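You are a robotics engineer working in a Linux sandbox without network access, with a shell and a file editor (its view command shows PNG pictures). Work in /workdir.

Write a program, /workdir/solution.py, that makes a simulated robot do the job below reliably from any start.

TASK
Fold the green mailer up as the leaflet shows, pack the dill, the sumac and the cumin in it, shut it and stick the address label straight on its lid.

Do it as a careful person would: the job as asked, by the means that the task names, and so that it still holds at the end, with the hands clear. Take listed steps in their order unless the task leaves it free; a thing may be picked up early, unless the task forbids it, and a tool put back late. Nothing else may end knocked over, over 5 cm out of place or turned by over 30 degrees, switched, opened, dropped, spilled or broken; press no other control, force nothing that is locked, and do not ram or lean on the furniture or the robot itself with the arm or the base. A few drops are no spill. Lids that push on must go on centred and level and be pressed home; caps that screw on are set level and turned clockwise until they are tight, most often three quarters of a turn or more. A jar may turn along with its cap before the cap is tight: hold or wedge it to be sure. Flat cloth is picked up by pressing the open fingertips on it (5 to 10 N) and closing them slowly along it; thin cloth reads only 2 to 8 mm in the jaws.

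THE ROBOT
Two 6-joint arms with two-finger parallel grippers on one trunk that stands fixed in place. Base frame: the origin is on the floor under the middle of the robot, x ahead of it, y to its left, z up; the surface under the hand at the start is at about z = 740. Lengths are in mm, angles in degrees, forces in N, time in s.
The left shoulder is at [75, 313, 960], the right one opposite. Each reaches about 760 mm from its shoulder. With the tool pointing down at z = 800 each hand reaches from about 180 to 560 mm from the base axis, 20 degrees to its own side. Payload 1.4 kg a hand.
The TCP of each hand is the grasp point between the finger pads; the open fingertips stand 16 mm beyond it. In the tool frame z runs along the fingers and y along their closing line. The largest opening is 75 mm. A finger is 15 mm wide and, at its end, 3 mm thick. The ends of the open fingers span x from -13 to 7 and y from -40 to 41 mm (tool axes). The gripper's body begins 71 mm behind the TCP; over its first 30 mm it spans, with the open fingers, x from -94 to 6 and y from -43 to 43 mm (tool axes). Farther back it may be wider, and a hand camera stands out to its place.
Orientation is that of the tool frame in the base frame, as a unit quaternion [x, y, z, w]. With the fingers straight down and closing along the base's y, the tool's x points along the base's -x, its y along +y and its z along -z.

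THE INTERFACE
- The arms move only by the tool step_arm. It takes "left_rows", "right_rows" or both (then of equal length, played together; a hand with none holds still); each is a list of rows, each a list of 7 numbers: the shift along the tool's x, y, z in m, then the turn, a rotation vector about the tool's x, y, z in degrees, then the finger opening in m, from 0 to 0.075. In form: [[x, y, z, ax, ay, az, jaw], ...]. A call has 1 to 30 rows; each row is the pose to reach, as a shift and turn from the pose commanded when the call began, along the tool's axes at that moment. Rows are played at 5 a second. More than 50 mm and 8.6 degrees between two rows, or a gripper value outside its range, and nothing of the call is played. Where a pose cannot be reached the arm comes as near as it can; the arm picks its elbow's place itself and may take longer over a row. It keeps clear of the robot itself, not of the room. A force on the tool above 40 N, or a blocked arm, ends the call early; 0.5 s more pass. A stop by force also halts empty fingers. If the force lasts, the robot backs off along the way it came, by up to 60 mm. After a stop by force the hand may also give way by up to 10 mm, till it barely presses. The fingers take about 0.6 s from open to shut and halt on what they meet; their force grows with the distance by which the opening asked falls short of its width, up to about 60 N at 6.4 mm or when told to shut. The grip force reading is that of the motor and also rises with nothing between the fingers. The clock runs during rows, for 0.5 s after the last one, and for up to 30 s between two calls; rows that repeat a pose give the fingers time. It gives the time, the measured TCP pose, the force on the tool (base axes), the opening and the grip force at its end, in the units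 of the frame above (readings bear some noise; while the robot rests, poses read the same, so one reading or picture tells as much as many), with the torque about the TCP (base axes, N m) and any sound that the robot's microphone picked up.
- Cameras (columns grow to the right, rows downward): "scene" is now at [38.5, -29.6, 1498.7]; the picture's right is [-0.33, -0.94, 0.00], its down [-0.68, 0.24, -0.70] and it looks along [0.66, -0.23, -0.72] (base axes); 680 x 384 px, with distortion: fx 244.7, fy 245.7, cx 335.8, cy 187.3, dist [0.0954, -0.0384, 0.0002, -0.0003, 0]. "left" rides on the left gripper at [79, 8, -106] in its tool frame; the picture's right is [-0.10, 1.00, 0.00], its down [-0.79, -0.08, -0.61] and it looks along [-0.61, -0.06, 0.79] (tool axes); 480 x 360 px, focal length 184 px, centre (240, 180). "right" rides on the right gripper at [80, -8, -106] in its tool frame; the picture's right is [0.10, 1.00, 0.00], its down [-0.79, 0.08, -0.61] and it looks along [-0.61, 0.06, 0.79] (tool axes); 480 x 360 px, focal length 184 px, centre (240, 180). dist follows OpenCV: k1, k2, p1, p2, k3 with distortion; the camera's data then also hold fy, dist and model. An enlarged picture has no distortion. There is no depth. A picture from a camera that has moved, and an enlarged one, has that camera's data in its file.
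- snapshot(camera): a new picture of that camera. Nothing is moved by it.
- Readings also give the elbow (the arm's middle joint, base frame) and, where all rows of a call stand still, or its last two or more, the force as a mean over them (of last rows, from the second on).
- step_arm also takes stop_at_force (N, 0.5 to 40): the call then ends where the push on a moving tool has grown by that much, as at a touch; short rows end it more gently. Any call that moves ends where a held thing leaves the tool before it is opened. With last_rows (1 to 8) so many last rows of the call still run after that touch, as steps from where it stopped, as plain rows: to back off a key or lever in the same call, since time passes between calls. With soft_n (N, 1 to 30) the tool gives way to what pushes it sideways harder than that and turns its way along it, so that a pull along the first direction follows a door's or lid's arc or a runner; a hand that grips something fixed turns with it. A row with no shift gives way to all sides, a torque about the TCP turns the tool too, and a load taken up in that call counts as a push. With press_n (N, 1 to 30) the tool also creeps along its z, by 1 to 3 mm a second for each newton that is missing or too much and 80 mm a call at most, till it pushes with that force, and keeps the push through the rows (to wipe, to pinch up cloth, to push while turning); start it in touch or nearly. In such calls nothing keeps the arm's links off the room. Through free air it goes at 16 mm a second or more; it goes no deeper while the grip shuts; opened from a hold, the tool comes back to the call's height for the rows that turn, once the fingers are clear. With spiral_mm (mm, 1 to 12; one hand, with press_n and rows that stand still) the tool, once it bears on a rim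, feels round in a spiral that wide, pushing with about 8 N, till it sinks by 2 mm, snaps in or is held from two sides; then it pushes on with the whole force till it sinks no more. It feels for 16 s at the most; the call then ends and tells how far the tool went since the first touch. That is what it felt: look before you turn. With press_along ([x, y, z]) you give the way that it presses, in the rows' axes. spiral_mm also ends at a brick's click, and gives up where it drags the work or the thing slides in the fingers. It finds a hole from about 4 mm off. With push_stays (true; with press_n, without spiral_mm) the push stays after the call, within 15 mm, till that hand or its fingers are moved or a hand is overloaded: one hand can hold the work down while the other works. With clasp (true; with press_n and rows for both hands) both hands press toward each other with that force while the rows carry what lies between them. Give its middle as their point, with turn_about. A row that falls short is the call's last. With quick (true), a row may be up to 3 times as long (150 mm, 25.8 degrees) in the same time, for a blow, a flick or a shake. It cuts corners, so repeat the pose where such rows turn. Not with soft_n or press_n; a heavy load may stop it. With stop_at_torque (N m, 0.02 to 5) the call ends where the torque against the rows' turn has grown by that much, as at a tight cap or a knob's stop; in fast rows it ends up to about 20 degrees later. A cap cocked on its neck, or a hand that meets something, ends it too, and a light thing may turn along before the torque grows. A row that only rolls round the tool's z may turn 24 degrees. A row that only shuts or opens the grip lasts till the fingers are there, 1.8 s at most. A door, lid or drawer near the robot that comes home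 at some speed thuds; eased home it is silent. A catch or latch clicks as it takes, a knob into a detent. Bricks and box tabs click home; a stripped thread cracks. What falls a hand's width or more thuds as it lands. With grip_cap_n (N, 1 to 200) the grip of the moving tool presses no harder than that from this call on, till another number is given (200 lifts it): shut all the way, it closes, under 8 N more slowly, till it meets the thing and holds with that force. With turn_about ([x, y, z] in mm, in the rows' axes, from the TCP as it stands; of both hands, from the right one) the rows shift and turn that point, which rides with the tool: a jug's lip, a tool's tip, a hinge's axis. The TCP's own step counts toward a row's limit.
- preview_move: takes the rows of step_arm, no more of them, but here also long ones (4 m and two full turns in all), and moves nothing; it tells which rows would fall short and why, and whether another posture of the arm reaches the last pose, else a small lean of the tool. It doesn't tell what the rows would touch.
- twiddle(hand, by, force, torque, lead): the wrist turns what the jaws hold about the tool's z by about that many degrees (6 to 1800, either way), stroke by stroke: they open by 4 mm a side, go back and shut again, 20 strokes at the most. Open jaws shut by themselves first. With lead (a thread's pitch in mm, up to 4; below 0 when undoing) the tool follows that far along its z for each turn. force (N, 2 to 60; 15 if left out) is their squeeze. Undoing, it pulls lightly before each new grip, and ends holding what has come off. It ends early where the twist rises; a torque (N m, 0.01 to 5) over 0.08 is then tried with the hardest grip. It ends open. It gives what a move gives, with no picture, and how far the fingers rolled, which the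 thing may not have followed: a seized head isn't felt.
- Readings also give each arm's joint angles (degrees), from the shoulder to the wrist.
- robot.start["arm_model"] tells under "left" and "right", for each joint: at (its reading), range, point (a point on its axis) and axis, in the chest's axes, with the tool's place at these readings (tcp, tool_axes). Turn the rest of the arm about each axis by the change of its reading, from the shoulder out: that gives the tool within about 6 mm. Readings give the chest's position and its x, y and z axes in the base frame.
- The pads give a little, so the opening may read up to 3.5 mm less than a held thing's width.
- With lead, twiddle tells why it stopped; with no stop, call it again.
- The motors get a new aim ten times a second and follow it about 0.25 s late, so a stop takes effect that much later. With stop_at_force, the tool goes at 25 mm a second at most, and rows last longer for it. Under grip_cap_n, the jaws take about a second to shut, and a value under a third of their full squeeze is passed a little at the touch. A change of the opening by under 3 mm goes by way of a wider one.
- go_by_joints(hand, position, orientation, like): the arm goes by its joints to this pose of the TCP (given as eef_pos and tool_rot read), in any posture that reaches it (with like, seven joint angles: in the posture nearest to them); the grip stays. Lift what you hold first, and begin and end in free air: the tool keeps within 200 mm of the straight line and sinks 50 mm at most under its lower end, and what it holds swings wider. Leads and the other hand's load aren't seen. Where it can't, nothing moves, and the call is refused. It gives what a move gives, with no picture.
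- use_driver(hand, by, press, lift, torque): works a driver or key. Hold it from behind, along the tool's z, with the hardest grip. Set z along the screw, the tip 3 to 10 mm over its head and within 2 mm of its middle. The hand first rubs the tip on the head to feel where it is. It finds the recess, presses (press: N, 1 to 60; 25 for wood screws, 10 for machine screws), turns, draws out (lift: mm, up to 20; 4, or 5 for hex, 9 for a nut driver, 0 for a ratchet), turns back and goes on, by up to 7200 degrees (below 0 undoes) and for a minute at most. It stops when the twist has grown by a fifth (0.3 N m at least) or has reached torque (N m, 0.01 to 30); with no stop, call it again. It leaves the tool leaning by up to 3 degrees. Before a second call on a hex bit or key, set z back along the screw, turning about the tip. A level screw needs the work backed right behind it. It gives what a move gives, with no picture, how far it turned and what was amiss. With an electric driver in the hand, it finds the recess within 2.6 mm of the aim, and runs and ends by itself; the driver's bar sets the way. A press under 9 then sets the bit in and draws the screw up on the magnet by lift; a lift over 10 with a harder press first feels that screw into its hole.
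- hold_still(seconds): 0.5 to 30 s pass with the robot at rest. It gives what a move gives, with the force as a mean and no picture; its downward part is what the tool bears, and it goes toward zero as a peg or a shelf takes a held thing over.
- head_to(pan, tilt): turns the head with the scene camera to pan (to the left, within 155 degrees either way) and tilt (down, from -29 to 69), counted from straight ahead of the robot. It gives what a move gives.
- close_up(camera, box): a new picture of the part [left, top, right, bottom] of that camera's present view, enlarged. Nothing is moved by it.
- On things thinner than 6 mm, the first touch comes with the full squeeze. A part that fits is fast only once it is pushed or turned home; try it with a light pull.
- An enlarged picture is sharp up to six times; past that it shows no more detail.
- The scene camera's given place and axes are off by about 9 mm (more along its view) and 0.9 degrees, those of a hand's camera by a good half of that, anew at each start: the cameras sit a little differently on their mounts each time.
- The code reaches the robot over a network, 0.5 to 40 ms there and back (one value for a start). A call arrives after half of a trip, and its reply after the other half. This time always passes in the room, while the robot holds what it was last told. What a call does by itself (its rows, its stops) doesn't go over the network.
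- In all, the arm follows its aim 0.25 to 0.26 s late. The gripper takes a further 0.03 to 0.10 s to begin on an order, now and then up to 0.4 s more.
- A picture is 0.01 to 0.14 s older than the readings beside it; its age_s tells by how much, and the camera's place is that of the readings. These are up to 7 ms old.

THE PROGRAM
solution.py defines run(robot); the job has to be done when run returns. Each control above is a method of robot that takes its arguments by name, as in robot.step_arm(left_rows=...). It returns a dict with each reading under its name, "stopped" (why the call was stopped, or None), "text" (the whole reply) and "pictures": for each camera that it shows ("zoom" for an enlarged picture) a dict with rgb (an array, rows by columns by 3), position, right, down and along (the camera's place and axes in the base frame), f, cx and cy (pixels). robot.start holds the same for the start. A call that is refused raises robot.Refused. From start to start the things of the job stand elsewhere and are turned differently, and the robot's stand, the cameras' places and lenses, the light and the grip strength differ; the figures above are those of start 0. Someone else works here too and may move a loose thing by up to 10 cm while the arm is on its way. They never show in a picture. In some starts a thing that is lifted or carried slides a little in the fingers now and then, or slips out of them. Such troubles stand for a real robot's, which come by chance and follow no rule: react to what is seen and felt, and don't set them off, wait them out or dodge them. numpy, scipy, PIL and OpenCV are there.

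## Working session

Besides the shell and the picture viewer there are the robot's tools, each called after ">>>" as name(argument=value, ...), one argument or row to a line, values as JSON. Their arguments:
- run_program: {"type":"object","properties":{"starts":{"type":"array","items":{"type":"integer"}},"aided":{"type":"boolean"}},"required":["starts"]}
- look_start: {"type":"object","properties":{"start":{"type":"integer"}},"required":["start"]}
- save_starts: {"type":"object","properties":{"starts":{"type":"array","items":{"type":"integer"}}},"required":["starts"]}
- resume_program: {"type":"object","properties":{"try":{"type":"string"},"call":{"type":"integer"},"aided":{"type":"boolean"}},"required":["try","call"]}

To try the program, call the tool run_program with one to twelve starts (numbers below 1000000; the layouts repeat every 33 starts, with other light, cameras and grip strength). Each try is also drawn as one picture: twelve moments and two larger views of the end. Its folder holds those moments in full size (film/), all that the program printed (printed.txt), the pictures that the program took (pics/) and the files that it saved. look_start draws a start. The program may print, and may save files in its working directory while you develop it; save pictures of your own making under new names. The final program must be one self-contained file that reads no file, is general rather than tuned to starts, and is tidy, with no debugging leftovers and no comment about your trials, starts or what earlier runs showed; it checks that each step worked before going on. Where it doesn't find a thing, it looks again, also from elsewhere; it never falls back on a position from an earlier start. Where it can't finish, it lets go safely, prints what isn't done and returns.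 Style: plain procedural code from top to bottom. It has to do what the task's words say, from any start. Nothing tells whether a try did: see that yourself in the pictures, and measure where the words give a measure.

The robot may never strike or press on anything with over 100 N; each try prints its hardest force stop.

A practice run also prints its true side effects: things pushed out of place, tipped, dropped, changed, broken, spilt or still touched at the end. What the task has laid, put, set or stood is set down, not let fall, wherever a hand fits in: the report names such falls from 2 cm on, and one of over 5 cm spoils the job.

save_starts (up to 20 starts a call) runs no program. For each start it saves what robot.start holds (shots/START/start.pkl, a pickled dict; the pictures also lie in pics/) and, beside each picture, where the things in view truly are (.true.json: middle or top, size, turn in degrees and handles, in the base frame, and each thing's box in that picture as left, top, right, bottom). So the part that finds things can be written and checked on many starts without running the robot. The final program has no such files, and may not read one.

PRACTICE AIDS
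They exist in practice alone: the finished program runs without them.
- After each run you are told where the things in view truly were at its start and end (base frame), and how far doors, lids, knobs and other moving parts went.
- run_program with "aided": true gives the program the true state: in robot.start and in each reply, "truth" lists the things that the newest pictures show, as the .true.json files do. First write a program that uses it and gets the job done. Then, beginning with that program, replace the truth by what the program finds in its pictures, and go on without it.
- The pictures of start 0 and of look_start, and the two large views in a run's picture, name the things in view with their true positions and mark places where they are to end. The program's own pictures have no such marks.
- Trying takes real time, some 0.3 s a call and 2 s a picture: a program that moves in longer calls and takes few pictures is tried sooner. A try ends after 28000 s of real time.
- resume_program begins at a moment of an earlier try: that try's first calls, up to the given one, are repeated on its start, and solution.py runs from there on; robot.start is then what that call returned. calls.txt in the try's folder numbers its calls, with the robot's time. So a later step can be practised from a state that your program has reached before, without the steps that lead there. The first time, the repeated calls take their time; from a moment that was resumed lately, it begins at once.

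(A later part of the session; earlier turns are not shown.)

```bash
cd /workdir && cat src/p5_fold.py
```

```text
# ---------------------------------------------------------------- folding

STOP = 136  # the creases of the walls go no farther


def fingertip(P, Q, push=(0, 0, 0), place=None):
    """An aim that puts the lowest corner of the shut fingertips at the height of P."""
    corners = np.array([(x, y, 0) for x in (-7, 5) for y in (-3, 3)]) @ Q.T
    return pose(np.asarray(P, float) - corners[:, 2].min() * UP, Q, 0, push, place)


def drag(goal):
    """Slides the mailer over the table with both hands' fingertips pressed on its side flaps."""
    held, none, down = S["box"], np.zeros(3), -10 * UP

    def aim(hand, place, gap=0, push=none):
        P = to_world([SIDE[hand] * 122, 0, 0], place)
        Q = own_axes(hand, 0, 12, -np.clip((P[0] - 390) / 8, 0, 22))
        return fingertip([0, 0, CARD + gap], Q, SQUARE.T @ push, [P[0], P[1], -90])

    travel(**{hand: [aim(hand, held, gap) for gap in (107, 12)] for hand in HANDS})
    move(step=6, **{hand: [aim(hand, held), aim(hand, held, 0, down)] for hand in HANDS})
    for _ in range(4):
        error, path = goal - S["box"], {}
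        if (np.abs(error) < [3, 10, 2]).all():
            break
        for hand in HANDS:
            way = aim(hand, held + error)[0] - aim(hand, held)[0]
            pull = 2.5 * way / max(np.linalg.norm(way), 12)
            path[hand] = [aim(hand, held + error * t, 0, down + pull) for t in (0, 0.33, 0.67, 1, 1)]
        move(step=10, **path)
        held, S["box"] = held + error, goal
        locate()
        log("dragged", S["box"] - goal)
    feet = {hand: np.r_[where(hand)[0][:2], S["aim"][hand][0][2]] for hand in HANDS}
    move(step=25, **{hand: [(feet[hand] + z * UP, S["aim"][hand][1], 0, push) for z, push in ((0, down), (4, none), (60, none))]
                     for hand in HANDS})
    locate()
    rq("off", *HANDS)


def edge_at(y):
    return S["edge"][0] + S["edge"][1] * y


def note_neighbours():
    """Notes the rims of the tins' board and of the label's feeder, between which the mailer is folded."""
    tins = find_tins()
    along = tins["cumin"] - tins["dill"]
    S["board"] = to_world(rectangle(260, 120, 30)[0], [*tins["sumac"][:2], np.degrees(np.arctan2(along[1], along[0]))])
    S["feeder"] = to_world(rectangle(120, 122, 30)[0] + [0, 47, 0], find_label())


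def lane(x, left, right):
    """The y for the mailer's middle at x that leaves it so much room to the board and, if it can, to the feeder."""
    board, feeder = S["board"], S["feeder"]
    most = (board[:, 1] - np.interp(np.abs(board[:, 0] - x - 10), [60, 75, 230, 240], [left, 140, 140, 0])).min()
    least = (feeder[:, 1] + np.interp(np.abs(feeder[:, 0] - x - 15), [85, right / 2, 260], [right, 150, 140])).max()
    return min(most, max(least, 15), 130)


def berth(x, left, right):
    """A square place for the mailer, at x or as much farther as the table's edge asks."""
    x = max(x, edge_at(S["box"][1]) + 52)
    return np.array([x, lane(x, left, right), -90])


def square_blank():
    """Lays the blank square to the robot, with its front wall over the table's edge."""
    note_neighbours()
    x = max(min(edge_at(0) + 68, 345), edge_at(0) + 25)
    y = lane(x, 215, 222)
    goal = np.array([x + edge_at(y) - edge_at(0), y, -90 - np.degrees(S["edge"][1])])
    log("edge", S["edge"], "goal", goal)
    drag(goal)


def peak_for(rest):
    """How far a crease has to be bent and held to stay at rest."""
    return 18 + rest / 0.66


def lever_aim(angle, loaded, x=-52):
    """The left hand's slanted finger under the tuck flap, with the back wall at that angle."""
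    fold = {"back": angle, "lid": loaded * np.interp(angle, [0, 25, 100], [0, 11, 6])}
    P = on(fold, "tuck", [x, 200, -5 - 18 * max(0, cos(angle + 14))])
    for lean in range(0, 31, 3):
        aim = pose(P, grip_axes(-90, -55, -lean), 0, 1.5 * loaded * panel(fold, "tuck")[1][:, 2])
        q = reach(LEFT, aim)
        if q is not None and q[2] > 42 and q[3] < 83:
            break
    return aim


def lever_lid(start, peak, seconds=4):
    """Bends the back wall to peak by the tuck flap, lets it spring back and draws the finger out."""
    move(step=18, left=[lever_aim(angle, 1) for angle in np.linspace(start, peak, 9)])
    wait(seconds)
    rq("peak", *HANDS); peek(); scene_zoom(to_world([0, 50, 20]), 50); angs()
    low = 0.66 * (peak - 18) - 10
    move(step=25, left=[lever_aim(angle, 0) for angle in np.linspace(peak, low, 6)] + [lever_aim(low, 0, -150)])


def raise_lid():
    """Tips the blank over the table's edge, gets a finger under the tuck flap and lifts the back wall by it."""
    edge = edge_at(S["box"][1]) - S["box"][0]
    spot, press = np.array([25, max(edge - 22, -91), CARD]), grip_axes(0, 5, 18 if S["box"][0] < 330 else 0)
    beside = lever_aim(16, 0, -150)
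    travel(right=[fingertip(spot + z * UP, press) for z in (60, 10)],
           left=[(beside[0] + 70 * UP, *beside[1:]), beside])
    trim(RIGHT)
    move(step=2.5, right=[fingertip(spot, press), fingertip(spot + [0, 1, -0.38 * (edge - spot[1])], press)])
    rq("tipped", RIGHT)
    move(step=25, left=[lever_aim(16, 0)])
    move(step=5, right=[fingertip(spot + 14 * UP, press)])
    spot, pin = np.array([55, max(5, edge + 48), CARD]), grip_axes(0, 33, 0)
    move(right=[fingertip(spot + z * UP, pin) for z in (55, 25)])
    move(step=5, right=[fingertip(spot, pin), fingertip(spot, pin, -18 * UP)])
    locate()
    rq("pinned", *HANDS)
    lever_lid(20, 80)
    move(step=20, right=[fingertip(spot, pin), fingertip(spot + [20, -10, 60], pin)])
    locate()
    rq("raised", *HANDS)


def move_back():
    drag(berth(372, 215, 222))


def wall_grip(x, tilt, angle, jaw, lean, push=(0, 0, 0), out=0):
    """A hand on the front wall, which stands at angle to the table while the base is tipped back by tilt."""
    crease = np.array([x, 46.5 - 93 * cos(tilt), CARD / 2 + 93 * sin(tilt)])
    Q = turn(90 - angle, 0, 0) @ grip_axes(0 if lean > 0 else 180, lean)
    return pose(crease + 24 * np.array([0, -cos(angle), sin(angle)]) - out * Q[:, 2], Q, jaw, push)


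def raise_front():
    """Presses the lid down, which lifts the front wall off the table, takes that wall and folds it up."""
    tilt, press = S["fold"]["back"], own_axes(LEFT, -20, 20, -15)
    lid = [fingertip(on({"back": angle}, "lid", [-25, 128, CARD + gap]), press)
           for angle, gap in ((tilt, 60), (tilt, 14), *((a, 1) for a in np.linspace(tilt, 0, 5)))]
    travel(left=lid[:2], right=[pose([120, -70, 190], grip_axes(0, 10, -20), 70)])
    move(step=10, left=lid[2:] + [fingertip([-25, 128, CARD], press, -8 * UP)])
    rq("pressed", LEFT); peek()
    start = max(tilt, 56)
    grip = wall_grip(40, tilt, tilt, 70, 5)[0], wall_grip(40, tilt, start, 70, 5)[1], 70, np.zeros(3)
    travel(right=[(grip[0] - 55 * grip[1][:, 2], *grip[1:])])
    move(step=15, right=[grip])
    move(right=[changed(RIGHT, jaw=jaw) for jaw in (50, 30, 15, 0, 0)])
    rq("gripped", *HANDS); peek()
    move(step=25, left=[fingertip([-25, 128, CARD], press), fingertip([-60, 120, 60], press), fingertip([-190, 60, 110], press)])
    move(step=10, right=[wall_grip(40, tilt * (1 - t), start + (80 - start) * t, 0, 5, -5 * t * UP) for t in np.linspace(0.1, 1, 6)])
    rq("down", RIGHT)
    move(right=[wall_grip(40, 0, angle, 0, 5, -9 * UP) for angle in (85, 95, 105, 110)])
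    wait(3)
    rq("over", RIGHT); peek()
    move(right=[wall_grip(40, 0, angle, 0, 5, -4 * UP) for angle in (100, 85, 75)])
    move(right=[wall_grip(40, 0, 75, jaw, 5) for jaw in (30, 60)] + [wall_grip(40, 0, 75, 60, 5, out=45)])
    locate()
    rq("let", RIGHT)


def touching(P, normal, Q, push=0):
    """An aim that brings the shut fingertips against a panel at its point P and pushes along the normal."""
    corners = np.array([(x, y, 0) for x in (-7, 5) for y in (-3, 3)]) @ Q.T
    return pose(P - (corners @ normal).max() * normal, Q, 0, push * normal)


def crease_front():
    """The left hand pins the base while the right lays the front wall far over it."""
    spot, pin, Q = np.array([-35, 16, CARD]), own_axes(LEFT, -90, 30, -8), own_axes(RIGHT, 0, 30, -8)

    def aim(angle, push, gap=0):
        fold = {"front": angle}
        return touching(on(fold, "front", [30, -87, -gap]), panel(fold, "front")[1][:, 2], Q, push)

    start, peak = S["fold"]["front"], STOP + 6
    behind = aim(start, 0, 22)
    travel(left=[fingertip(spot + z * UP, pin) for z in (90, 14)], right=[(behind[0] + 70 * UP, *behind[1:]), behind])
    move(step=5, left=[fingertip(spot, pin), fingertip(spot, pin, -19 * UP)])
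    rq("pinned", *HANDS)
    move(step=10, right=[aim(a, np.interp(a, [start, 110], [0, 5.5])) for a in np.linspace(start, peak, 10)])
    wait(4)
    rq("creased", *HANDS); peek()
    move(step=15, right=[aim(a, 0) for a in np.linspace(peak, 80, 5)] + [aim(80, 0, 10)])
    move(step=25, left=[fingertip(spot + d, pin) for d in ([0, 0, 0], [0, 0, 65], [-150, -20, 110])],
         right=[changed(RIGHT, d) for d in ([0, 0, 0], [20, 0, 70], [120, 20, 90])])
    locate()
    rq("let", *HANDS)


def crease_back():
    """The right hand holds the right flap down while the left lays the lid far over the base."""
    Q, start = grip_axes(-90), S["fold"]["back"] - 10
    beside = lever_aim(start, 0, -150)
    travel(right=[pose([176, 10, z], Q, 28) for z in (110, 16)], left=[(beside[0] + 30 * UP, *beside[1:]), beside])
    move(step=6, right=[pose([176, 10, CARD], Q, 28), pose([176, 10, CARD], Q, 28, -21 * UP)])
    move(step=25, left=[lever_aim(start, 0)])
    rq("held", *HANDS)
    lever_lid(start + 5, STOP + 5, 8)
    see("back")
    move(step=35, right=[pose(P, Q, 28) for P in ([176, 10, CARD], [180, 0, 60], [185, -50, 110])],
         left=[pose([-190, y, z], own_axes(LEFT, camera, lean, -12), 0) for y, z, camera, lean in ((95, 145, -90, 42), (35, 135, -80, 35), (-50, 110, -60, 20))])
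    locate()
    rq("let", *HANDS); see("back")


def front_grip(hand, jaw, x=60, z=26, push=0):
    """A hand astride the upright front wall."""
    return pose([SIDE[hand] * x, -46.5, z], own_axes(hand, 0, 28, 1 if "left top" in S["fold"] and S["fold"]["left top"] > 45 else -2), jaw, -push * UP)


def hold_front(hand, x=60, z=26):
    """Takes the front wall and presses the mailer on the table with it."""
    travel(**{hand: [front_grip(hand, 45, x + 25, 100), front_grip(hand, 45, x + 12, 62)]})
    move(step=15, **{hand: [front_grip(hand, 45, x, z)]})
    trim(hand)
    move(**{hand: [front_grip(hand, jaw, x, z) for jaw in (25, 10, 0, 0)] + [front_grip(hand, 0, x, z, 10)]})
    locate()
    rq("hold", hand)


def let_go(hand):
    move(**{hand: [changed(hand, push=(0, 0, 0))] + [changed(hand, jaw=jaw, push=(0, 0, 0)) for jaw in (20, 40, 40)]})
    move(step=25, **{hand: [changed(hand, [SIDE[hand] * x, 0, z]) for x, z in ((15, 50), (80, 80))]})


# How the pushing hand is held (camera, lean outward, lean to the lid) as an ear turns from -10 to 150 degrees.
EAR_TOOL = {"back": [(-90, 38, 8), (-90, 42, -5), (-85, 42, -24), (-40, 37, -27), (-5, 33, -24), (0, 28, -24)],
            "front": [(10, 22, -18), (10, 28, -15), (0, 32, -14), (0, 36, -8), (0, 38, 0), (0, 38, 0)]}


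def ear_aim(hand, wall, angle, push=0, gap=0):
    name = f"{hand} {wall} ear"
    fold = {wall: S["fold"][wall], name: angle}
    tool = [np.interp(angle, np.linspace(-10, 150, 6), column) for column in np.transpose(EAR_TOOL[wall])]
    P = on(fold, name, [SIDE[hand] * 118, 62 if wall == "back" else -60, -gap])
    return touching(P, panel(fold, name)[1][:, 2], own_axes(hand, *tool), push)


def fold_ear(hand, wall):
    start, peak = S["fold"].get(f"{hand} {wall} ear", 0), 158 if wall == "back" else 138
    behind = ear_aim(hand, wall, start, gap=20)
    out = to_world([SIDE[hand] * 12, 0, 0]) - to_world([0, 0, 0])
    travel(**{hand: [(behind[0] + out - back * behind[1][:, 2], *behind[1:]) for back in (90, 25)] + [behind]})
    trim(hand)
    rq("behind", hand)
    move(step=10, **{hand: [ear_aim(hand, wall, a, 1.5) for a in np.linspace(start, 86, 6)]})
    rq("half", hand); peek()
    move(step=10, **{hand: [ear_aim(hand, wall, a, 1.5) for a in np.linspace(86, peak, 6)[1:]]})
    wait(3)
    rq("peak", *HANDS); peek()
    move(step=20, **{hand: [ear_aim(hand, wall, a) for a in np.linspace(peak, 70, 4)]})
    move(step=30, **{hand: [changed(hand, [SIDE[hand] * x, 0, z]) for x, z in ((30, 10), (70, 80))]})
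    locate()
    rq("let", hand)


def other(hand):
    return LEFT if hand == RIGHT else RIGHT


def carried(hand, place, lift=0, push=0):
    """The aim of the hand that holds the mailer, with the mailer at another place."""
    tip, R = S["aim"][hand][:2]
    return pose(to_box(tip) + lift * UP, frame(S["box"])[1].T @ R, 0, -push * UP, place)


def slide(hand, place, push):
    """Slides the mailer to a place with the hand that holds it, if it isn't near it yet."""
    if (np.abs(place - S["box"]) > [20, 10, 4]).any():
        move(step=12, **{hand: [carried(hand, S["box"]), carried(hand, place), carried(hand, place, 0, push)]})
        S["box"] = place
        locate()


def left_ears():
    hold_front(RIGHT)
    for wall in ("back", "front"):
        fold_ear(LEFT, wall)
    let_go(RIGHT)
    locate()


def right_ears():
    hold_front(LEFT)
    slide(LEFT, berth(380, 212, 280), 10)
    for wall in ("back", "front"):
        fold_ear(RIGHT, wall)


def end_grip(hand, jaw, y=7, z=7, lean=0, push=0):
    """A hand astride the mailer's end."""
    return pose([SIDE[hand] * 89.5, y, z], own_axes(hand, -90, lean, -33), jaw, -push * UP)


def hold_ears():
    """Takes both ears of the right end in one pinch and draws them down, which stands both walls upright."""
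    hand = RIGHT
    travel(right=[end_grip(hand, 40, -25, 100), end_grip(hand, 40, 8, 55)])
    move(step=15, right=[end_grip(hand, 40, 20, 26)])
    trim(hand)
    move(right=[end_grip(hand, jaw, 20, 26) for jaw in (20, 8, 0, 0, 0)], grip_cap_n=5)
    rq("one", hand); see("back")
    move(step=4, right=[end_grip(hand, 0, 12, 14), end_grip(hand, 0, 10, 10)])
    rq("drawn", hand); see("back")
    move(right=[end_grip(hand, 25, 10, 10), end_grip(hand, 25, 8, 16)])
    trim(hand)
    see("back")
    move(right=[end_grip(hand, jaw, 8, 16) for jaw in (8, 0, 0, 0)])
    rq("both", hand); see("back")
    move(step=3, right=[end_grip(hand, 0, 5, 8), end_grip(hand, 0, 5, 7)])
    rq("drawn", hand); see("back")
    move(right=[end_grip(hand, 0, 5, 7, push=4)] * 2, grip_cap_n=200)
    let_go(LEFT)
    locate()
    rq("held", hand); see("back", "front")


def side_aim(hand, P, lean, jaw, push=(0, 0)):
    """The hand at a side wall with the tip of its upper finger at P, which is given as (outward, up)."""
    Q = own_axes(hand, -90, lean, -np.interp(lean, [0, 37, 50], [24, 22, 10]))
    across = Q[:, 1] * np.sign(Q[0, 1]) * SIDE[hand]
    return pose([SIDE[hand] * P[0], -12, P[1]] + across * jaw / 2, Q, jaw, [SIDE[hand] * push[0], 0, push[1]])


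def flap_aim(hand, angle, load):
    """The upper finger under the straight side flap, which stands at angle."""
    P = np.array([93, 1.4]) + 96 * np.array([cos(angle), sin(angle)]) + 4 * np.array([sin(angle), -cos(angle)])
    P[1] = max(P[1], 6)
    return side_aim(hand, P, 50, np.interp(angle, [20, 75], [0, 56]), load * np.array([-sin(angle), cos(angle)]))


def roll_aim(hand, roll, load):
    """The upper finger on the inner wall, rolled over by that angle, and the lower one beside the outer wall."""
    fold = {"right outer": 90, "right top": min(roll, 90), "right inner": max(roll - 90, 0)}
    P = on(fold, "right inner", [189, 0, -np.interp(roll, [0, 40], [2, 0])])[::2]
    knots = [0, 30, 60, 90, 120, 150, 180]
    lean, jaw = (np.interp(roll, knots, v) for v in ([50, 50, 46, 37, 21, 6, 0], [56, 62, 67, 60, 46, 29, 9]))
    return side_aim(hand, P, lean, jaw, load * np.array([-max(cos(roll), 0), -sin(roll)]))


def raised(aim, height):
    return (aim[0] + height * UP, *aim[1:])


def roll_side(hand, place):
    """The other hand lifts the mailer and takes it to place, while this one raises the side flap and rolls it in."""
    holder, height = other(hand), 70
    tip, R = carried(holder, place)[:2]
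    move(step=20, **{holder: [carried(holder, S["box"]), carried(holder, S["box"], 20), carried(holder, place, height + 3)]})
    S["box"] = place
    tilt = turn(*to_world([0, -3 * SIDE[holder], 0]) - to_world([0, 0, 0]))
    travel(**{hand: [raised(side_aim(hand, P, lean, 0), height) for P, lean in (((215, 60), 40), ((228, 15), 50), ((228, -14), 50))]})
    rq("lifted", *HANDS)
    move(step=15, **{hand: [raised(flap_aim(hand, 0, 0), height - 20)]})
    move(step=10, **{holder: [(tip + height * UP, tilt @ R, 0, np.zeros(3))], hand: [raised(flap_aim(hand, 12, 1.5), height)]})
    rq("under", *HANDS); peek((SIDE[hand] * 100, 0, 60), 130)
    steps = list(zip(np.linspace(20, 90, 8), height * np.array([1, 1, 0.8, 0.6, 0.4, 0.2, 0.05, 0])))
    move(step=12, **{hand: [raised(flap_aim(hand, a, 1.5), z) for a, z in steps],
                     holder: [(tip + z * UP, tilt @ R, 0, -4 * UP * (z == 0)) for a, z in steps]})
    locate()
    rq("up", *HANDS); see("back", "front")
    move(step=6, **{hand: [roll_aim(hand, r, 3.2) for r in np.linspace(0, 180, 19)]})
    rq("rolled", *HANDS); peek((SIDE[hand] * 80, 0, 40), 90)
    for _ in range(2):
        move(step=2, **{hand: [changed(hand, [0, 0, -4])]})
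        rq("press", hand); peek((SIDE[hand] * 80, 0, 40), 90)
    move(**{hand: [changed(hand, jaw=jaw, push=(0, 0, 0)) for jaw in (12, 20, 30)]})
    rq("open", hand); peek((SIDE[hand] * 80, 0, 40), 90); see("back", "front")


def roll_left():
    roll_side(LEFT, S["box"])


def leave_end(hand):
    """Opens the fingers and lifts them off the mailer's end."""
    move(**{hand: [changed(hand, jaw=jaw, push=(0, 0, 0)) for jaw in (10, 20, 30, 30)]})
    move(step=25, **{hand: [changed(hand, d) for d in ([0, -22, 55], [SIDE[hand] * 40, -35, 85])]})


def change_hands():
    locate()
    move(step=8, left=[end_grip(LEFT, 30, -4, 14)])
    trim(LEFT)
    move(left=[end_grip(LEFT, jaw, -4, 14) for jaw in (20, 10, 0, 0)])
    leave_end(RIGHT)
    locate()
    rq("changed", *HANDS); see("back", "front")


def roll_right():
    roll_side(RIGHT, berth(395, 140, 305))


def free_box():
    leave_end(RIGHT)
    slide(LEFT, berth(400, 140, 150), 0)
    leave_end(LEFT)
    travel(left=[parked(LEFT)], right=[parked(RIGHT)])
    locate()
    peek(); see("back", "front", "left inner", "right inner"); log(true_angles())
```

```bash
cd /workdir && cat src/p6_pack.py src/p7_label.py
```

```text
# ---------------------------------------------------------------- packing

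TINS = ("dill", "sumac", "cumin")
BOARD = 8.0


def tin_aim(P, heading, lean, jaw, lift=0, tilt=(0, 0, 0)):
    """The left hand on a tin that stands on the point P. It leans toward the heading, and tilts the tin with it."""
    R = turn(0, 0, heading) @ turn(*tilt)
    slant = np.linalg.norm(tilt)
    middle = P + (21 * sin(slant) + 11 * cos(slant) + lift) * UP
    return middle + R @ [(20 - lean) / 6, 0, (lean - 20) / 12 - 6], R @ grip_axes(0, lean), jaw, np.zeros(3)


def tin_approach(P, others):
    """The most upright way to take the tin at P: the heading toward which the hand leans, and its lean."""
    shoulder = S["model"][LEFT]["point"][0]
    toward = np.degrees(np.arctan2(shoulder[1] - P[1], shoulder[0] - P[0]))
    for lean in range(20, 51, 5):
        for swing in (-30, -15, 0, 15):
            aim = tin_aim(P, toward + swing, lean, 64)
            camera = aim[0] + aim[1] @ [88, 0, -134]
            q = reach(LEFT, aim)
            if q is not None and q[2] > 40 and all(np.linalg.norm(camera - other) > 62 for other in others):
                return toward + swing, lean
    raise Trouble("a tin is out of reach")


def pack_tin(name, slot):
    tins = find_tins()
    P = tins.pop(name)
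    heading, lean = tin_approach(P, tins.values())

    def over_box(x, y, lift, jaw=36):
        return tin_aim(to_world([x, y, CARD]), S["box"][2] + 180, lean, jaw, lift, (-8, min(0, 26 - lean), 0))

    travel(left=[tin_aim(P, heading, lean, 66, lift) for lift in (90, 32)])
    trim(LEFT)
    move(step=12, left=[tin_aim(P, heading, lean, 66)])
    move(left=[tin_aim(P, heading, lean, jaw) for jaw in (50, 38, 36, 36)])
    rq("tin", LEFT)
    S["carrying"] = True
    move(step=30, left=[tin_aim(P, heading, lean, 36, 40), over_box(-170, -45, 72), over_box(slot, -20, 72), over_box(slot, 3, 58)])
    trim(LEFT)
    move(step=14, left=[over_box(slot, 3, 8)])
    move(step=3, left=[over_box(slot, 3, 0)])
    rq("set", LEFT)
    S["carrying"] = False
    move(left=[over_box(slot, 3, 0, jaw) for jaw in (45, 52, 52)])
    move(step=30, left=[over_box(slot, -2, 60, 52), over_box(slot, -20, 72, 52), over_box(-170, -45, 90, 60)])
    locate()
    peek()


def pack():
    for name, slot in zip(TINS, (48, 0, -48)):
        pack_tin(name, slot)
    log({k: to_box(v) for k, v in find_tins().items()})


# ---------------------------------------------------------------- shutting

LID = 55.5  # the height of the shut mailer


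def lid_aim(hand, x, h, ahead, lean, jaw, push=(0, 0, 0)):
    """A hand from the side with its fingers flat to the lid, h above the lid's crease and ahead of its plane."""
    R = panel(S["fold"], "lid")[1] @ turn(-90, 0, 0)
    P = on(S["fold"], "lid", [SIDE[hand] * x, 99 + h, CARD / 2 + ahead])
    return pose(P, R @ own_axes(hand, 0, lean), jaw, push)


def beside(hand):
    return pose([SIDE[hand] * 180, -20, 115], own_axes(hand, -15, 35, -5), 40)


def tuck_aim(angle, push=0, gap=0, x=-15, radius=38):
    fold = dict(S["fold"], tuck=angle)
    return touching(on(fold, "tuck", [x, 188 + radius, -gap]), panel(fold, "tuck")[1][:, 2], own_axes(RIGHT, 0, 42, -12), push)


def bend(hand, aim_at, peak, push, braced):
    """Pushes a flap round its crease bit by bit, as hard as it takes. A braced other hand pushes back as hard."""
    holder, angles, reached = other(hand), np.arange(0, peak + 30, 2), 0
    held = S["aim"][holder]
    p0, R0 = held[:2]
    path = np.array([aim_at(angle)[0] for angle in angles])
    for _ in range(20):
        p, R = where(holder)
        goal = min(reached + np.interp(reached, [20, 60], [14, 22]), peak + 6)
        aim, load = aim_at(goal), aim_at(reached - np.interp(reached, [20, 60], [8, -6]), push * np.interp(reached, [35, 75], [1, 0.45]))[3]
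        paths = {hand: [(p + R @ R0.T @ (aim[0] - p0), *aim[1:3], load)] * 2}
        if braced:
            paths[holder] = [(*held[:3], held[3] - load * [1, 1, 0])]
        move(step=8, **paths)
        p, R = where(holder)
        reached = angles[np.linalg.norm(path - p0 - R0 @ R.T @ (where(hand)[0] - p), axis=1).argmin()]
        rq("bend %d %.1f" % (reached, push), *HANDS); peek((0, 30, 110), 130)
        if reached >= peak - 2:
            return
        push = np.clip(push + 0.1 * (goal - reached - 3), 0, 12)
    raise Trouble("a flap would not bend")


def fold_tuck():
    """The left hand holds the lid by its edge while the right bends the tuck flap over."""
    peak = 126
    travel(left=[lid_aim(LEFT, 170, 70, 0, 60, 40), lid_aim(LEFT, 145, 56, 0, 66, 40)])
    move(step=20, left=[lid_aim(LEFT, 64, 32, 0, 68, 40)])
    trim(LEFT)
    move(left=[lid_aim(LEFT, 64, 32, 0, 68, jaw) for jaw in (20, 8, 0, 0)])
    locate()
    rest = dict(S["fold"])
    S["fold"].update(back=90, lid=10)
    held = lid_aim(LEFT, 64, 32, 0, 68, 0, -4 * UP)
    move(step=45, left=[held], right=[raised(changed(RIGHT), 40), tuck_aim(0, gap=18, x=150)])
    move(step=25, right=[tuck_aim(0, gap=18), tuck_aim(0, gap=12)])
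    trim(RIGHT)
    rq("lid held", *HANDS); peek((0, 30, 120), 130)
    bend(RIGHT, tuck_aim, peak, 6, True)
    wait(2)
    peek((0, 30, 120), 130)
    move(step=15, right=[tuck_aim(a) for a in np.linspace(peak, 60, 4)] + [tuck_aim(60, gap=15)], left=[held])
    S["fold"] = rest
    move(step=30, right=[changed(RIGHT, d) for d in ([60, -10, 40], [170, -40, 0])], left=[held, lid_aim(LEFT, 64, 32, 0, 68, 0)])
    move(step=30, left=[changed(LEFT, jaw=40), changed(LEFT, [-85, 0, 25], jaw=40), beside(LEFT)])
    locate()
    rq("let", *HANDS); peek((0, 30, 100), 130)


def wing_aim(hand, angle, push=0, gap=0):
    """The front finger on the outside of a wing that stands at angle, the rear finger behind the lid."""
    x = 81.7 + 32 * cos(angle) + (1.4 + gap) * sin(angle) + np.interp(angle, [0, 60, 120, 150], [0, 3.5, 3.5, 0])
    front = 32 * sin(angle) - (1.4 + gap) * cos(angle) + np.interp(angle, [0, 15, 50, 80, 100], [-3, 7, 7, 0, 0])
    jaw = front + np.interp(angle, [100, 125], [9, 1.4]) if angle > 100 else 41
    load = push * np.array([-SIDE[hand] * sin(angle), -max(cos(angle), 0), 0])
    return lid_aim(hand, x, np.interp(angle, [60, 130], [46, 38]), front - jaw / 2, np.interp(angle, [0, 60, 130], [52, 58, 69]), jaw, load)


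def fold_wing(hand):
    holder, peak = other(hand), 148
    hold_front(holder, 25, 33)
    slide(holder, berth(400, 140, 305 if hand == RIGHT else 150), 10)
    behind = wing_aim(hand, 0, gap=14)
    out = to_world([SIDE[hand] * 45, 0, 12]) - to_world([0, 0, 0])
    travel(**{hand: [lid_aim(hand, 185, 70, 50, 48, 41), (behind[0] + out, *behind[1:]), behind]})
    trim(hand)
    rq("behind", *HANDS)
    bend(hand, lambda angle, push=0: wing_aim(hand, angle, push), 72, 3, False)
    for part in np.split(np.linspace(76, peak, 9), 3):
        move(step=8, **{hand: [wing_aim(hand, a, np.interp(a, [100, 140], [1.5, 1])) for a in part]})
        rq("wing", *HANDS); peek((SIDE[hand] * 60, 40, 100), 90)
    wait(3)
    peek((SIDE[hand] * 60, 40, 100), 90)
    move(step=20, **{hand: [wing_aim(hand, a) for a in (120, 95, 75)]})
    move(step=30, **{hand: [changed(hand, [SIDE[hand] * 55, 0, 30]), beside(hand)]})
    let_go(holder)
    locate()
    rq("let", *HANDS); peek((0, 50, 100), 130)


def right_wing():
    fold_wing(RIGHT)


def left_wing():
    fold_wing(LEFT)


def ridge_aim(angle, load=1, gap=0):
    """The flat of the right fingers on the lid's top edge, with the lid at that angle from upright."""
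    P = on({"back": 90, "lid": angle}, "lid", [10, 188, CARD / 2]) + [-25, -3, 2 + gap]
    down = np.interp(angle, [12, 20, 30, 40, 50, 65], [10, 9, 7, 5, 3.5, 2.5])
    return fingertip(P, own_axes(RIGHT, -90, 58, 0), load * np.array([0, -np.interp(angle, [10, 25], [1.5, 0]), -down]))


def lid_angle():
    return S["fold"]["lid"] + S["fold"]["back"] - 90


def lower_lid():
    """Bends the lid down by its top edge, so that it stays half shut."""
    start, peak = lid_angle(), 78
    travel(right=[raised(beside(RIGHT), 60), ridge_aim(start, 0, 55)])
    move(step=15, right=[ridge_aim(start, 0, 14)])
    trim(RIGHT)
    move(step=4, right=[ridge_aim(start, 0), ridge_aim(start, 0.5), ridge_aim(start)])
    rq("ready", RIGHT); peek((0, 20, 90), 130)
    move(step=6, right=[ridge_aim(a) for a in np.linspace(start, peak, 14)])
    wait(3)
    rq("lid", RIGHT); peek((0, 0, 80), 120)
    move(step=12, right=[ridge_aim(a, 0) for a in (peak, 60, 40)] + [ridge_aim(40, 0, 15)])
    travel(right=[changed(RIGHT, [120, -30, 10])])
    locate()
    rq("let", RIGHT); peek((0, 0, 80), 120)


def backstop(push=0, gap=0, lift=0):
    """The edges of the open left fingers against the back wall."""
    return pose([0, 53 + gap, 30 + lift], own_axes(LEFT, -90, 28, 0), 60, [0, -push, 0])


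def steer_aim(lid, tuck, gap=0, x=5):
    """The right hand's front finger on the tuck flap, pushing as hard as that springs back; its rear finger is over the lid."""
    fold, jaw = {"back": 90, "lid": lid, "tuck": tuck}, 44
    P = on(fold, "tuck", [x, 188 + np.interp(lid, [52, 70], [33, 27]), -gap])
    normal, Q = panel(fold, "tuck")[1][:, 2], own_axes(RIGHT, 0, 50, -25)
    push = 0.075 * (tuck - S["fold"]["tuck"]) * normal + np.interp(lid, [52, 70], [0, 2.5]) * panel(fold, "lid")[1][:, 2]
    tip, R = touching(P, normal, Q)[:2]
    return tip + (jaw / 2 + 3) * frame(S["box"])[1] @ [0, cos(25), sin(25)], R, jaw, frame(S["box"])[1] @ push


def home_aim(gap=0, push=0):
    """Both right fingertips on the shut lid."""
    return pose([5, -21, LID + 5 + gap], own_axes(RIGHT, 0, 50, 0), 36, -push * UP)


def shut():
    """With the left hand behind the mailer, the right pushes the tuck flap in behind the front wall and the lid home."""
    lid, tuck = lid_angle(), S["fold"]["tuck"]
    travel(left=[raised(beside(LEFT), 50), backstop(0, 20, 90), backstop(0, 14, 20)], right=[steer_aim(lid, tuck, 22, 60), steer_aim(lid, tuck, 12)])
    move(step=8, left=[backstop(0, 2)])
    trim(LEFT)
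    trim(RIGHT)
    rq("ready", *HANDS); peek((0, 0, 70), 110)
    more, half, away = {hand: np.zeros(3) for hand in HANDS}, min(lid + 9, 51), frame(S["box"])[1][:, 1]
    way = [(half, t) for t in np.linspace(tuck + 10, 116, 5)] + [(52, 118), (58, 118), (64, 118), (71, 116)]
    for lid_goal, tuck_goal in way:
        aims = {RIGHT: steer_aim(lid_goal, tuck_goal)}
        aims[LEFT] = backstop(max(0, aims[RIGHT][3] @ away - 0.7))
        move(step=5, **{hand: [(*aim[:3], aim[3] + more[hand])] * 2 for hand, aim in aims.items()})
        rq("steer %s" % fmt(more[RIGHT], 1), *HANDS); peek((0, 0, 70), 110)
        for hand, aim in aims.items():
            more[hand] = np.clip(more[hand] + 0.17 * (aim[0] - where(hand)[0]), -3, 3)
    move(step=4, left=[backstop(0, 3)], right=[changed(RIGHT, [0, -7, 0], push=(0, -1, -3)), pose([5, -26, LID + 7], own_axes(RIGHT, 0, 50, -3), 44, -5 * UP)])
    rq("down", *HANDS); peek((0, 0, 70), 110)
    move(step=25, left=[backstop(0, 14, 20), backstop(0, 20, 90), raised(beside(LEFT), 50)])
    move(step=4, right=[home_aim(0, 9)])
    wait(5)
    rq("home", RIGHT); peek((0, 0, 70), 110)
    move(step=20, right=[home_aim(), home_aim(40), beside(RIGHT)])
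    locate()
    rq("free", RIGHT); peek((0, 0, 60), 110); log(true_angles())
    wait(10); peek((0, 0, 60), 110); log(true_angles())


# ---------------------------------------------------------------- the label

SPOT = np.array([19.0, 2.0])  # where the leaflet shows the label's middle
FREE = 61.0  # so much of the label stands out of the pinch


def feeder_aim(place, camera, lean, jaw, y=0, z=0, back=0):
    """The right hand at the label's free end, with its pads aimed at the feeder's lip."""
    Q = grip_axes(camera, 0, -lean)
    return pose(np.array([0, y - 14, place[3] + z]) - (8 + back) * Q[:, 2], Q, jaw, place=place)


def label_approach(place):
    """The camera's side and the flattest lean with which the right hand gets at the label's free end."""
    for camera, lean in [(0, 60), (0, 55), (0, 50), (180, 60), (180, 55), (180, 50), (0, 45), (180, 45), (0, 40), (180, 40)]:
        ways = [feeder_aim(place, camera, lean, 30, *way) for way in ((0, 0, 0), (0, 0, 35), (0, 60, 25), (10, 60, 0))]
        if all(reach(RIGHT, aim) is not None for aim in ways):
            return camera, lean
    raise Trouble("the label is out of reach")


def turn_for_label():
    """Where the hand has to take the label with its wrist turned over, it needs the mailer turned toward it."""
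    if label_approach(find_label())[0] == 0:
        return
    Q = own_axes(RIGHT, 0, 30, -20)
    for _ in range(4):
        short = -70 - S["box"][2]
        if short < 5:
            return
        start, end = (fingertip([70, y - 54, 22], Q) for y in (-12, 120 * sin(short)))
        travel(right=[raised(start, 80), start])
        move(step=8, right=[end, end])
        travel(right=[changed(RIGHT, d) for d in ([0, -15, 0], [0, -15, 70], [110, -15, 80])])
        locate()
        log("turned", S["box"])
    raise Trouble("the mailer would not turn")


def take_label():
    place = find_label()
    camera, lean = S["label grip"] = label_approach(place)
    wide = 14 + 42 * cos(lean)
    log("label", place, camera, lean)

    def aim(*way):
        return feeder_aim(place, camera, lean, *way)

    def lpeek():
        scene_zoom(to_world([0, 0, 90], place), 70); hpeek(RIGHT); log_label()

    swing(RIGHT, aim(wide, 0, 60, 25))
    for back, reaches in ((35, (24, 14, 8, 4, 2)), (18, (10, 5, 3))):
        move(step=15, right=[aim(wide, 0, 0, back)] * 2)
        cam = hand_view(RIGHT)[0]
        place, agree = fit_rim(cam, paper(cam, to_world(place[3] * UP, place), 3), label_rim, place, [8, 8, 4, 8], reaches)
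        log("seen", place, agree)
    move(step=6, right=[aim(wide, 0, 0, 14), aim(wide)])
    trim(RIGHT)
    lpeek()
    move(right=[aim(jaw) for jaw in (20, 12, 6, 0, 0, 0)])
    rq("pinched", RIGHT); lpeek()
    move(step=5, right=[aim(0, 6, 14), aim(0, 15, 40), aim(0, 10, 60)])
    rq("peeled", RIGHT); lpeek()


def laying_aim(grip, slope, gap=0, jaw=0, out=0):
    """The right hand holding the label so that its far end is on its spot and it rises at that slope."""
    camera, lean, (x, y, yaw) = grip
    Q = turn(0, 0, yaw)
    return pose([SPOT[0] + x, SPOT[1] + 35 + y, LID + gap] + Q @ [0, -FREE * cos(slope) - out, FREE * sin(slope)], Q @ grip_axes(camera, 0, -lean), jaw)


def presser(hand, x, y, gap=0, push=0):
    return fingertip([x, y, LID + gap], own_axes(hand, *((0, 42, 0) if hand == LEFT else (-90, 25, -10))), -push * UP)


def lay_label():
    camera = S["label grip"][0]
    locate()
    lean = next(lean for lean in range(60, 29, -5) if all(reach(RIGHT, laying_aim((camera, lean, np.zeros(3)), 7, gap, 7, out)) is not None for gap, out in ((0, 28), (70, 0))))
    grip, slope = (camera, lean, np.zeros(3)), 90 - lean
    log("lean", lean)

    def lpeek():
        peek((19, 0, 70), 70); hpeek(RIGHT); log_label()

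    swing(RIGHT, laying_aim(grip, slope, 50))
    move(step=12, right=[laying_aim(grip, slope, 18)])
    trim(RIGHT)
    lpeek(); collect("held label")
    grip = camera, lean, grip[2] - held_label_error(slope, 18)
    log("grip", grip)
    move(step=4, right=[laying_aim(grip, slope, 10)])
    trim(RIGHT)
    lpeek()
    move(step=4, right=[laying_aim(grip, a) for a in np.linspace(slope, 7, 3)])
    rq("laid", RIGHT); lpeek()
    x, y = SPOT
    travel(left=[presser(LEFT, x - 90, 20, 50), presser(LEFT, x, y + 18, 14)])
    move(step=5, left=[presser(LEFT, x, y + 18), presser(LEFT, x, y + 18, 0, 6)])
    rq("pinned", *HANDS); lpeek()
    move(right=[laying_aim(grip, 7, 3, 7)] * 3)
    move(step=4, right=[laying_aim(grip, 7, 3, 7, 25)])
    rq("drawn", *HANDS); lpeek()
    move(step=15, left=[presser(LEFT, x, y + 18), presser(LEFT, x - 50, y + 18, 30)])
    travel(right=[pose([x, -50, LID + z], grip_axes(camera, 0, -slant), 7) for x, z, slant in ((22, 35, lean - 12), (100, 65, 22))])
    swing(RIGHT, presser(RIGHT, 130, 0, 50))
    locate()
    move(step=10, right=[presser(RIGHT, 74, 0, 12), presser(RIGHT, 74, 0), presser(RIGHT, 74, 0, 0, 10)])
    for dx in (0, -17, 17):
        for end in (-31, 31):
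            ways = ((0, 10, 0), (0, 0, 0), (0, 0, 4), (end, 0, 4), (end, 10, 0))
            move(step=10, left=[presser(LEFT, x + dx, y + dy, gap, push) for dy, gap, push in ways])
    travel(left=[presser(LEFT, -60, 0, 50), parked(LEFT)], right=[presser(RIGHT, 74, 0), presser(RIGHT, 110, 0, 50), parked(RIGHT)])
    locate()
    lpeek(); log(true_angles()); collect("done")


STEPS = [wake_up, survey, calibrate_arms, square_blank, raise_lid, move_back, raise_front, crease_front, crease_back,
         left_ears, right_ears, hold_ears, roll_left, change_hands, roll_right, free_box,
         pack, fold_tuck, right_wing, left_wing, lower_lid, shut,
         turn_for_label, take_label, lay_label]
```

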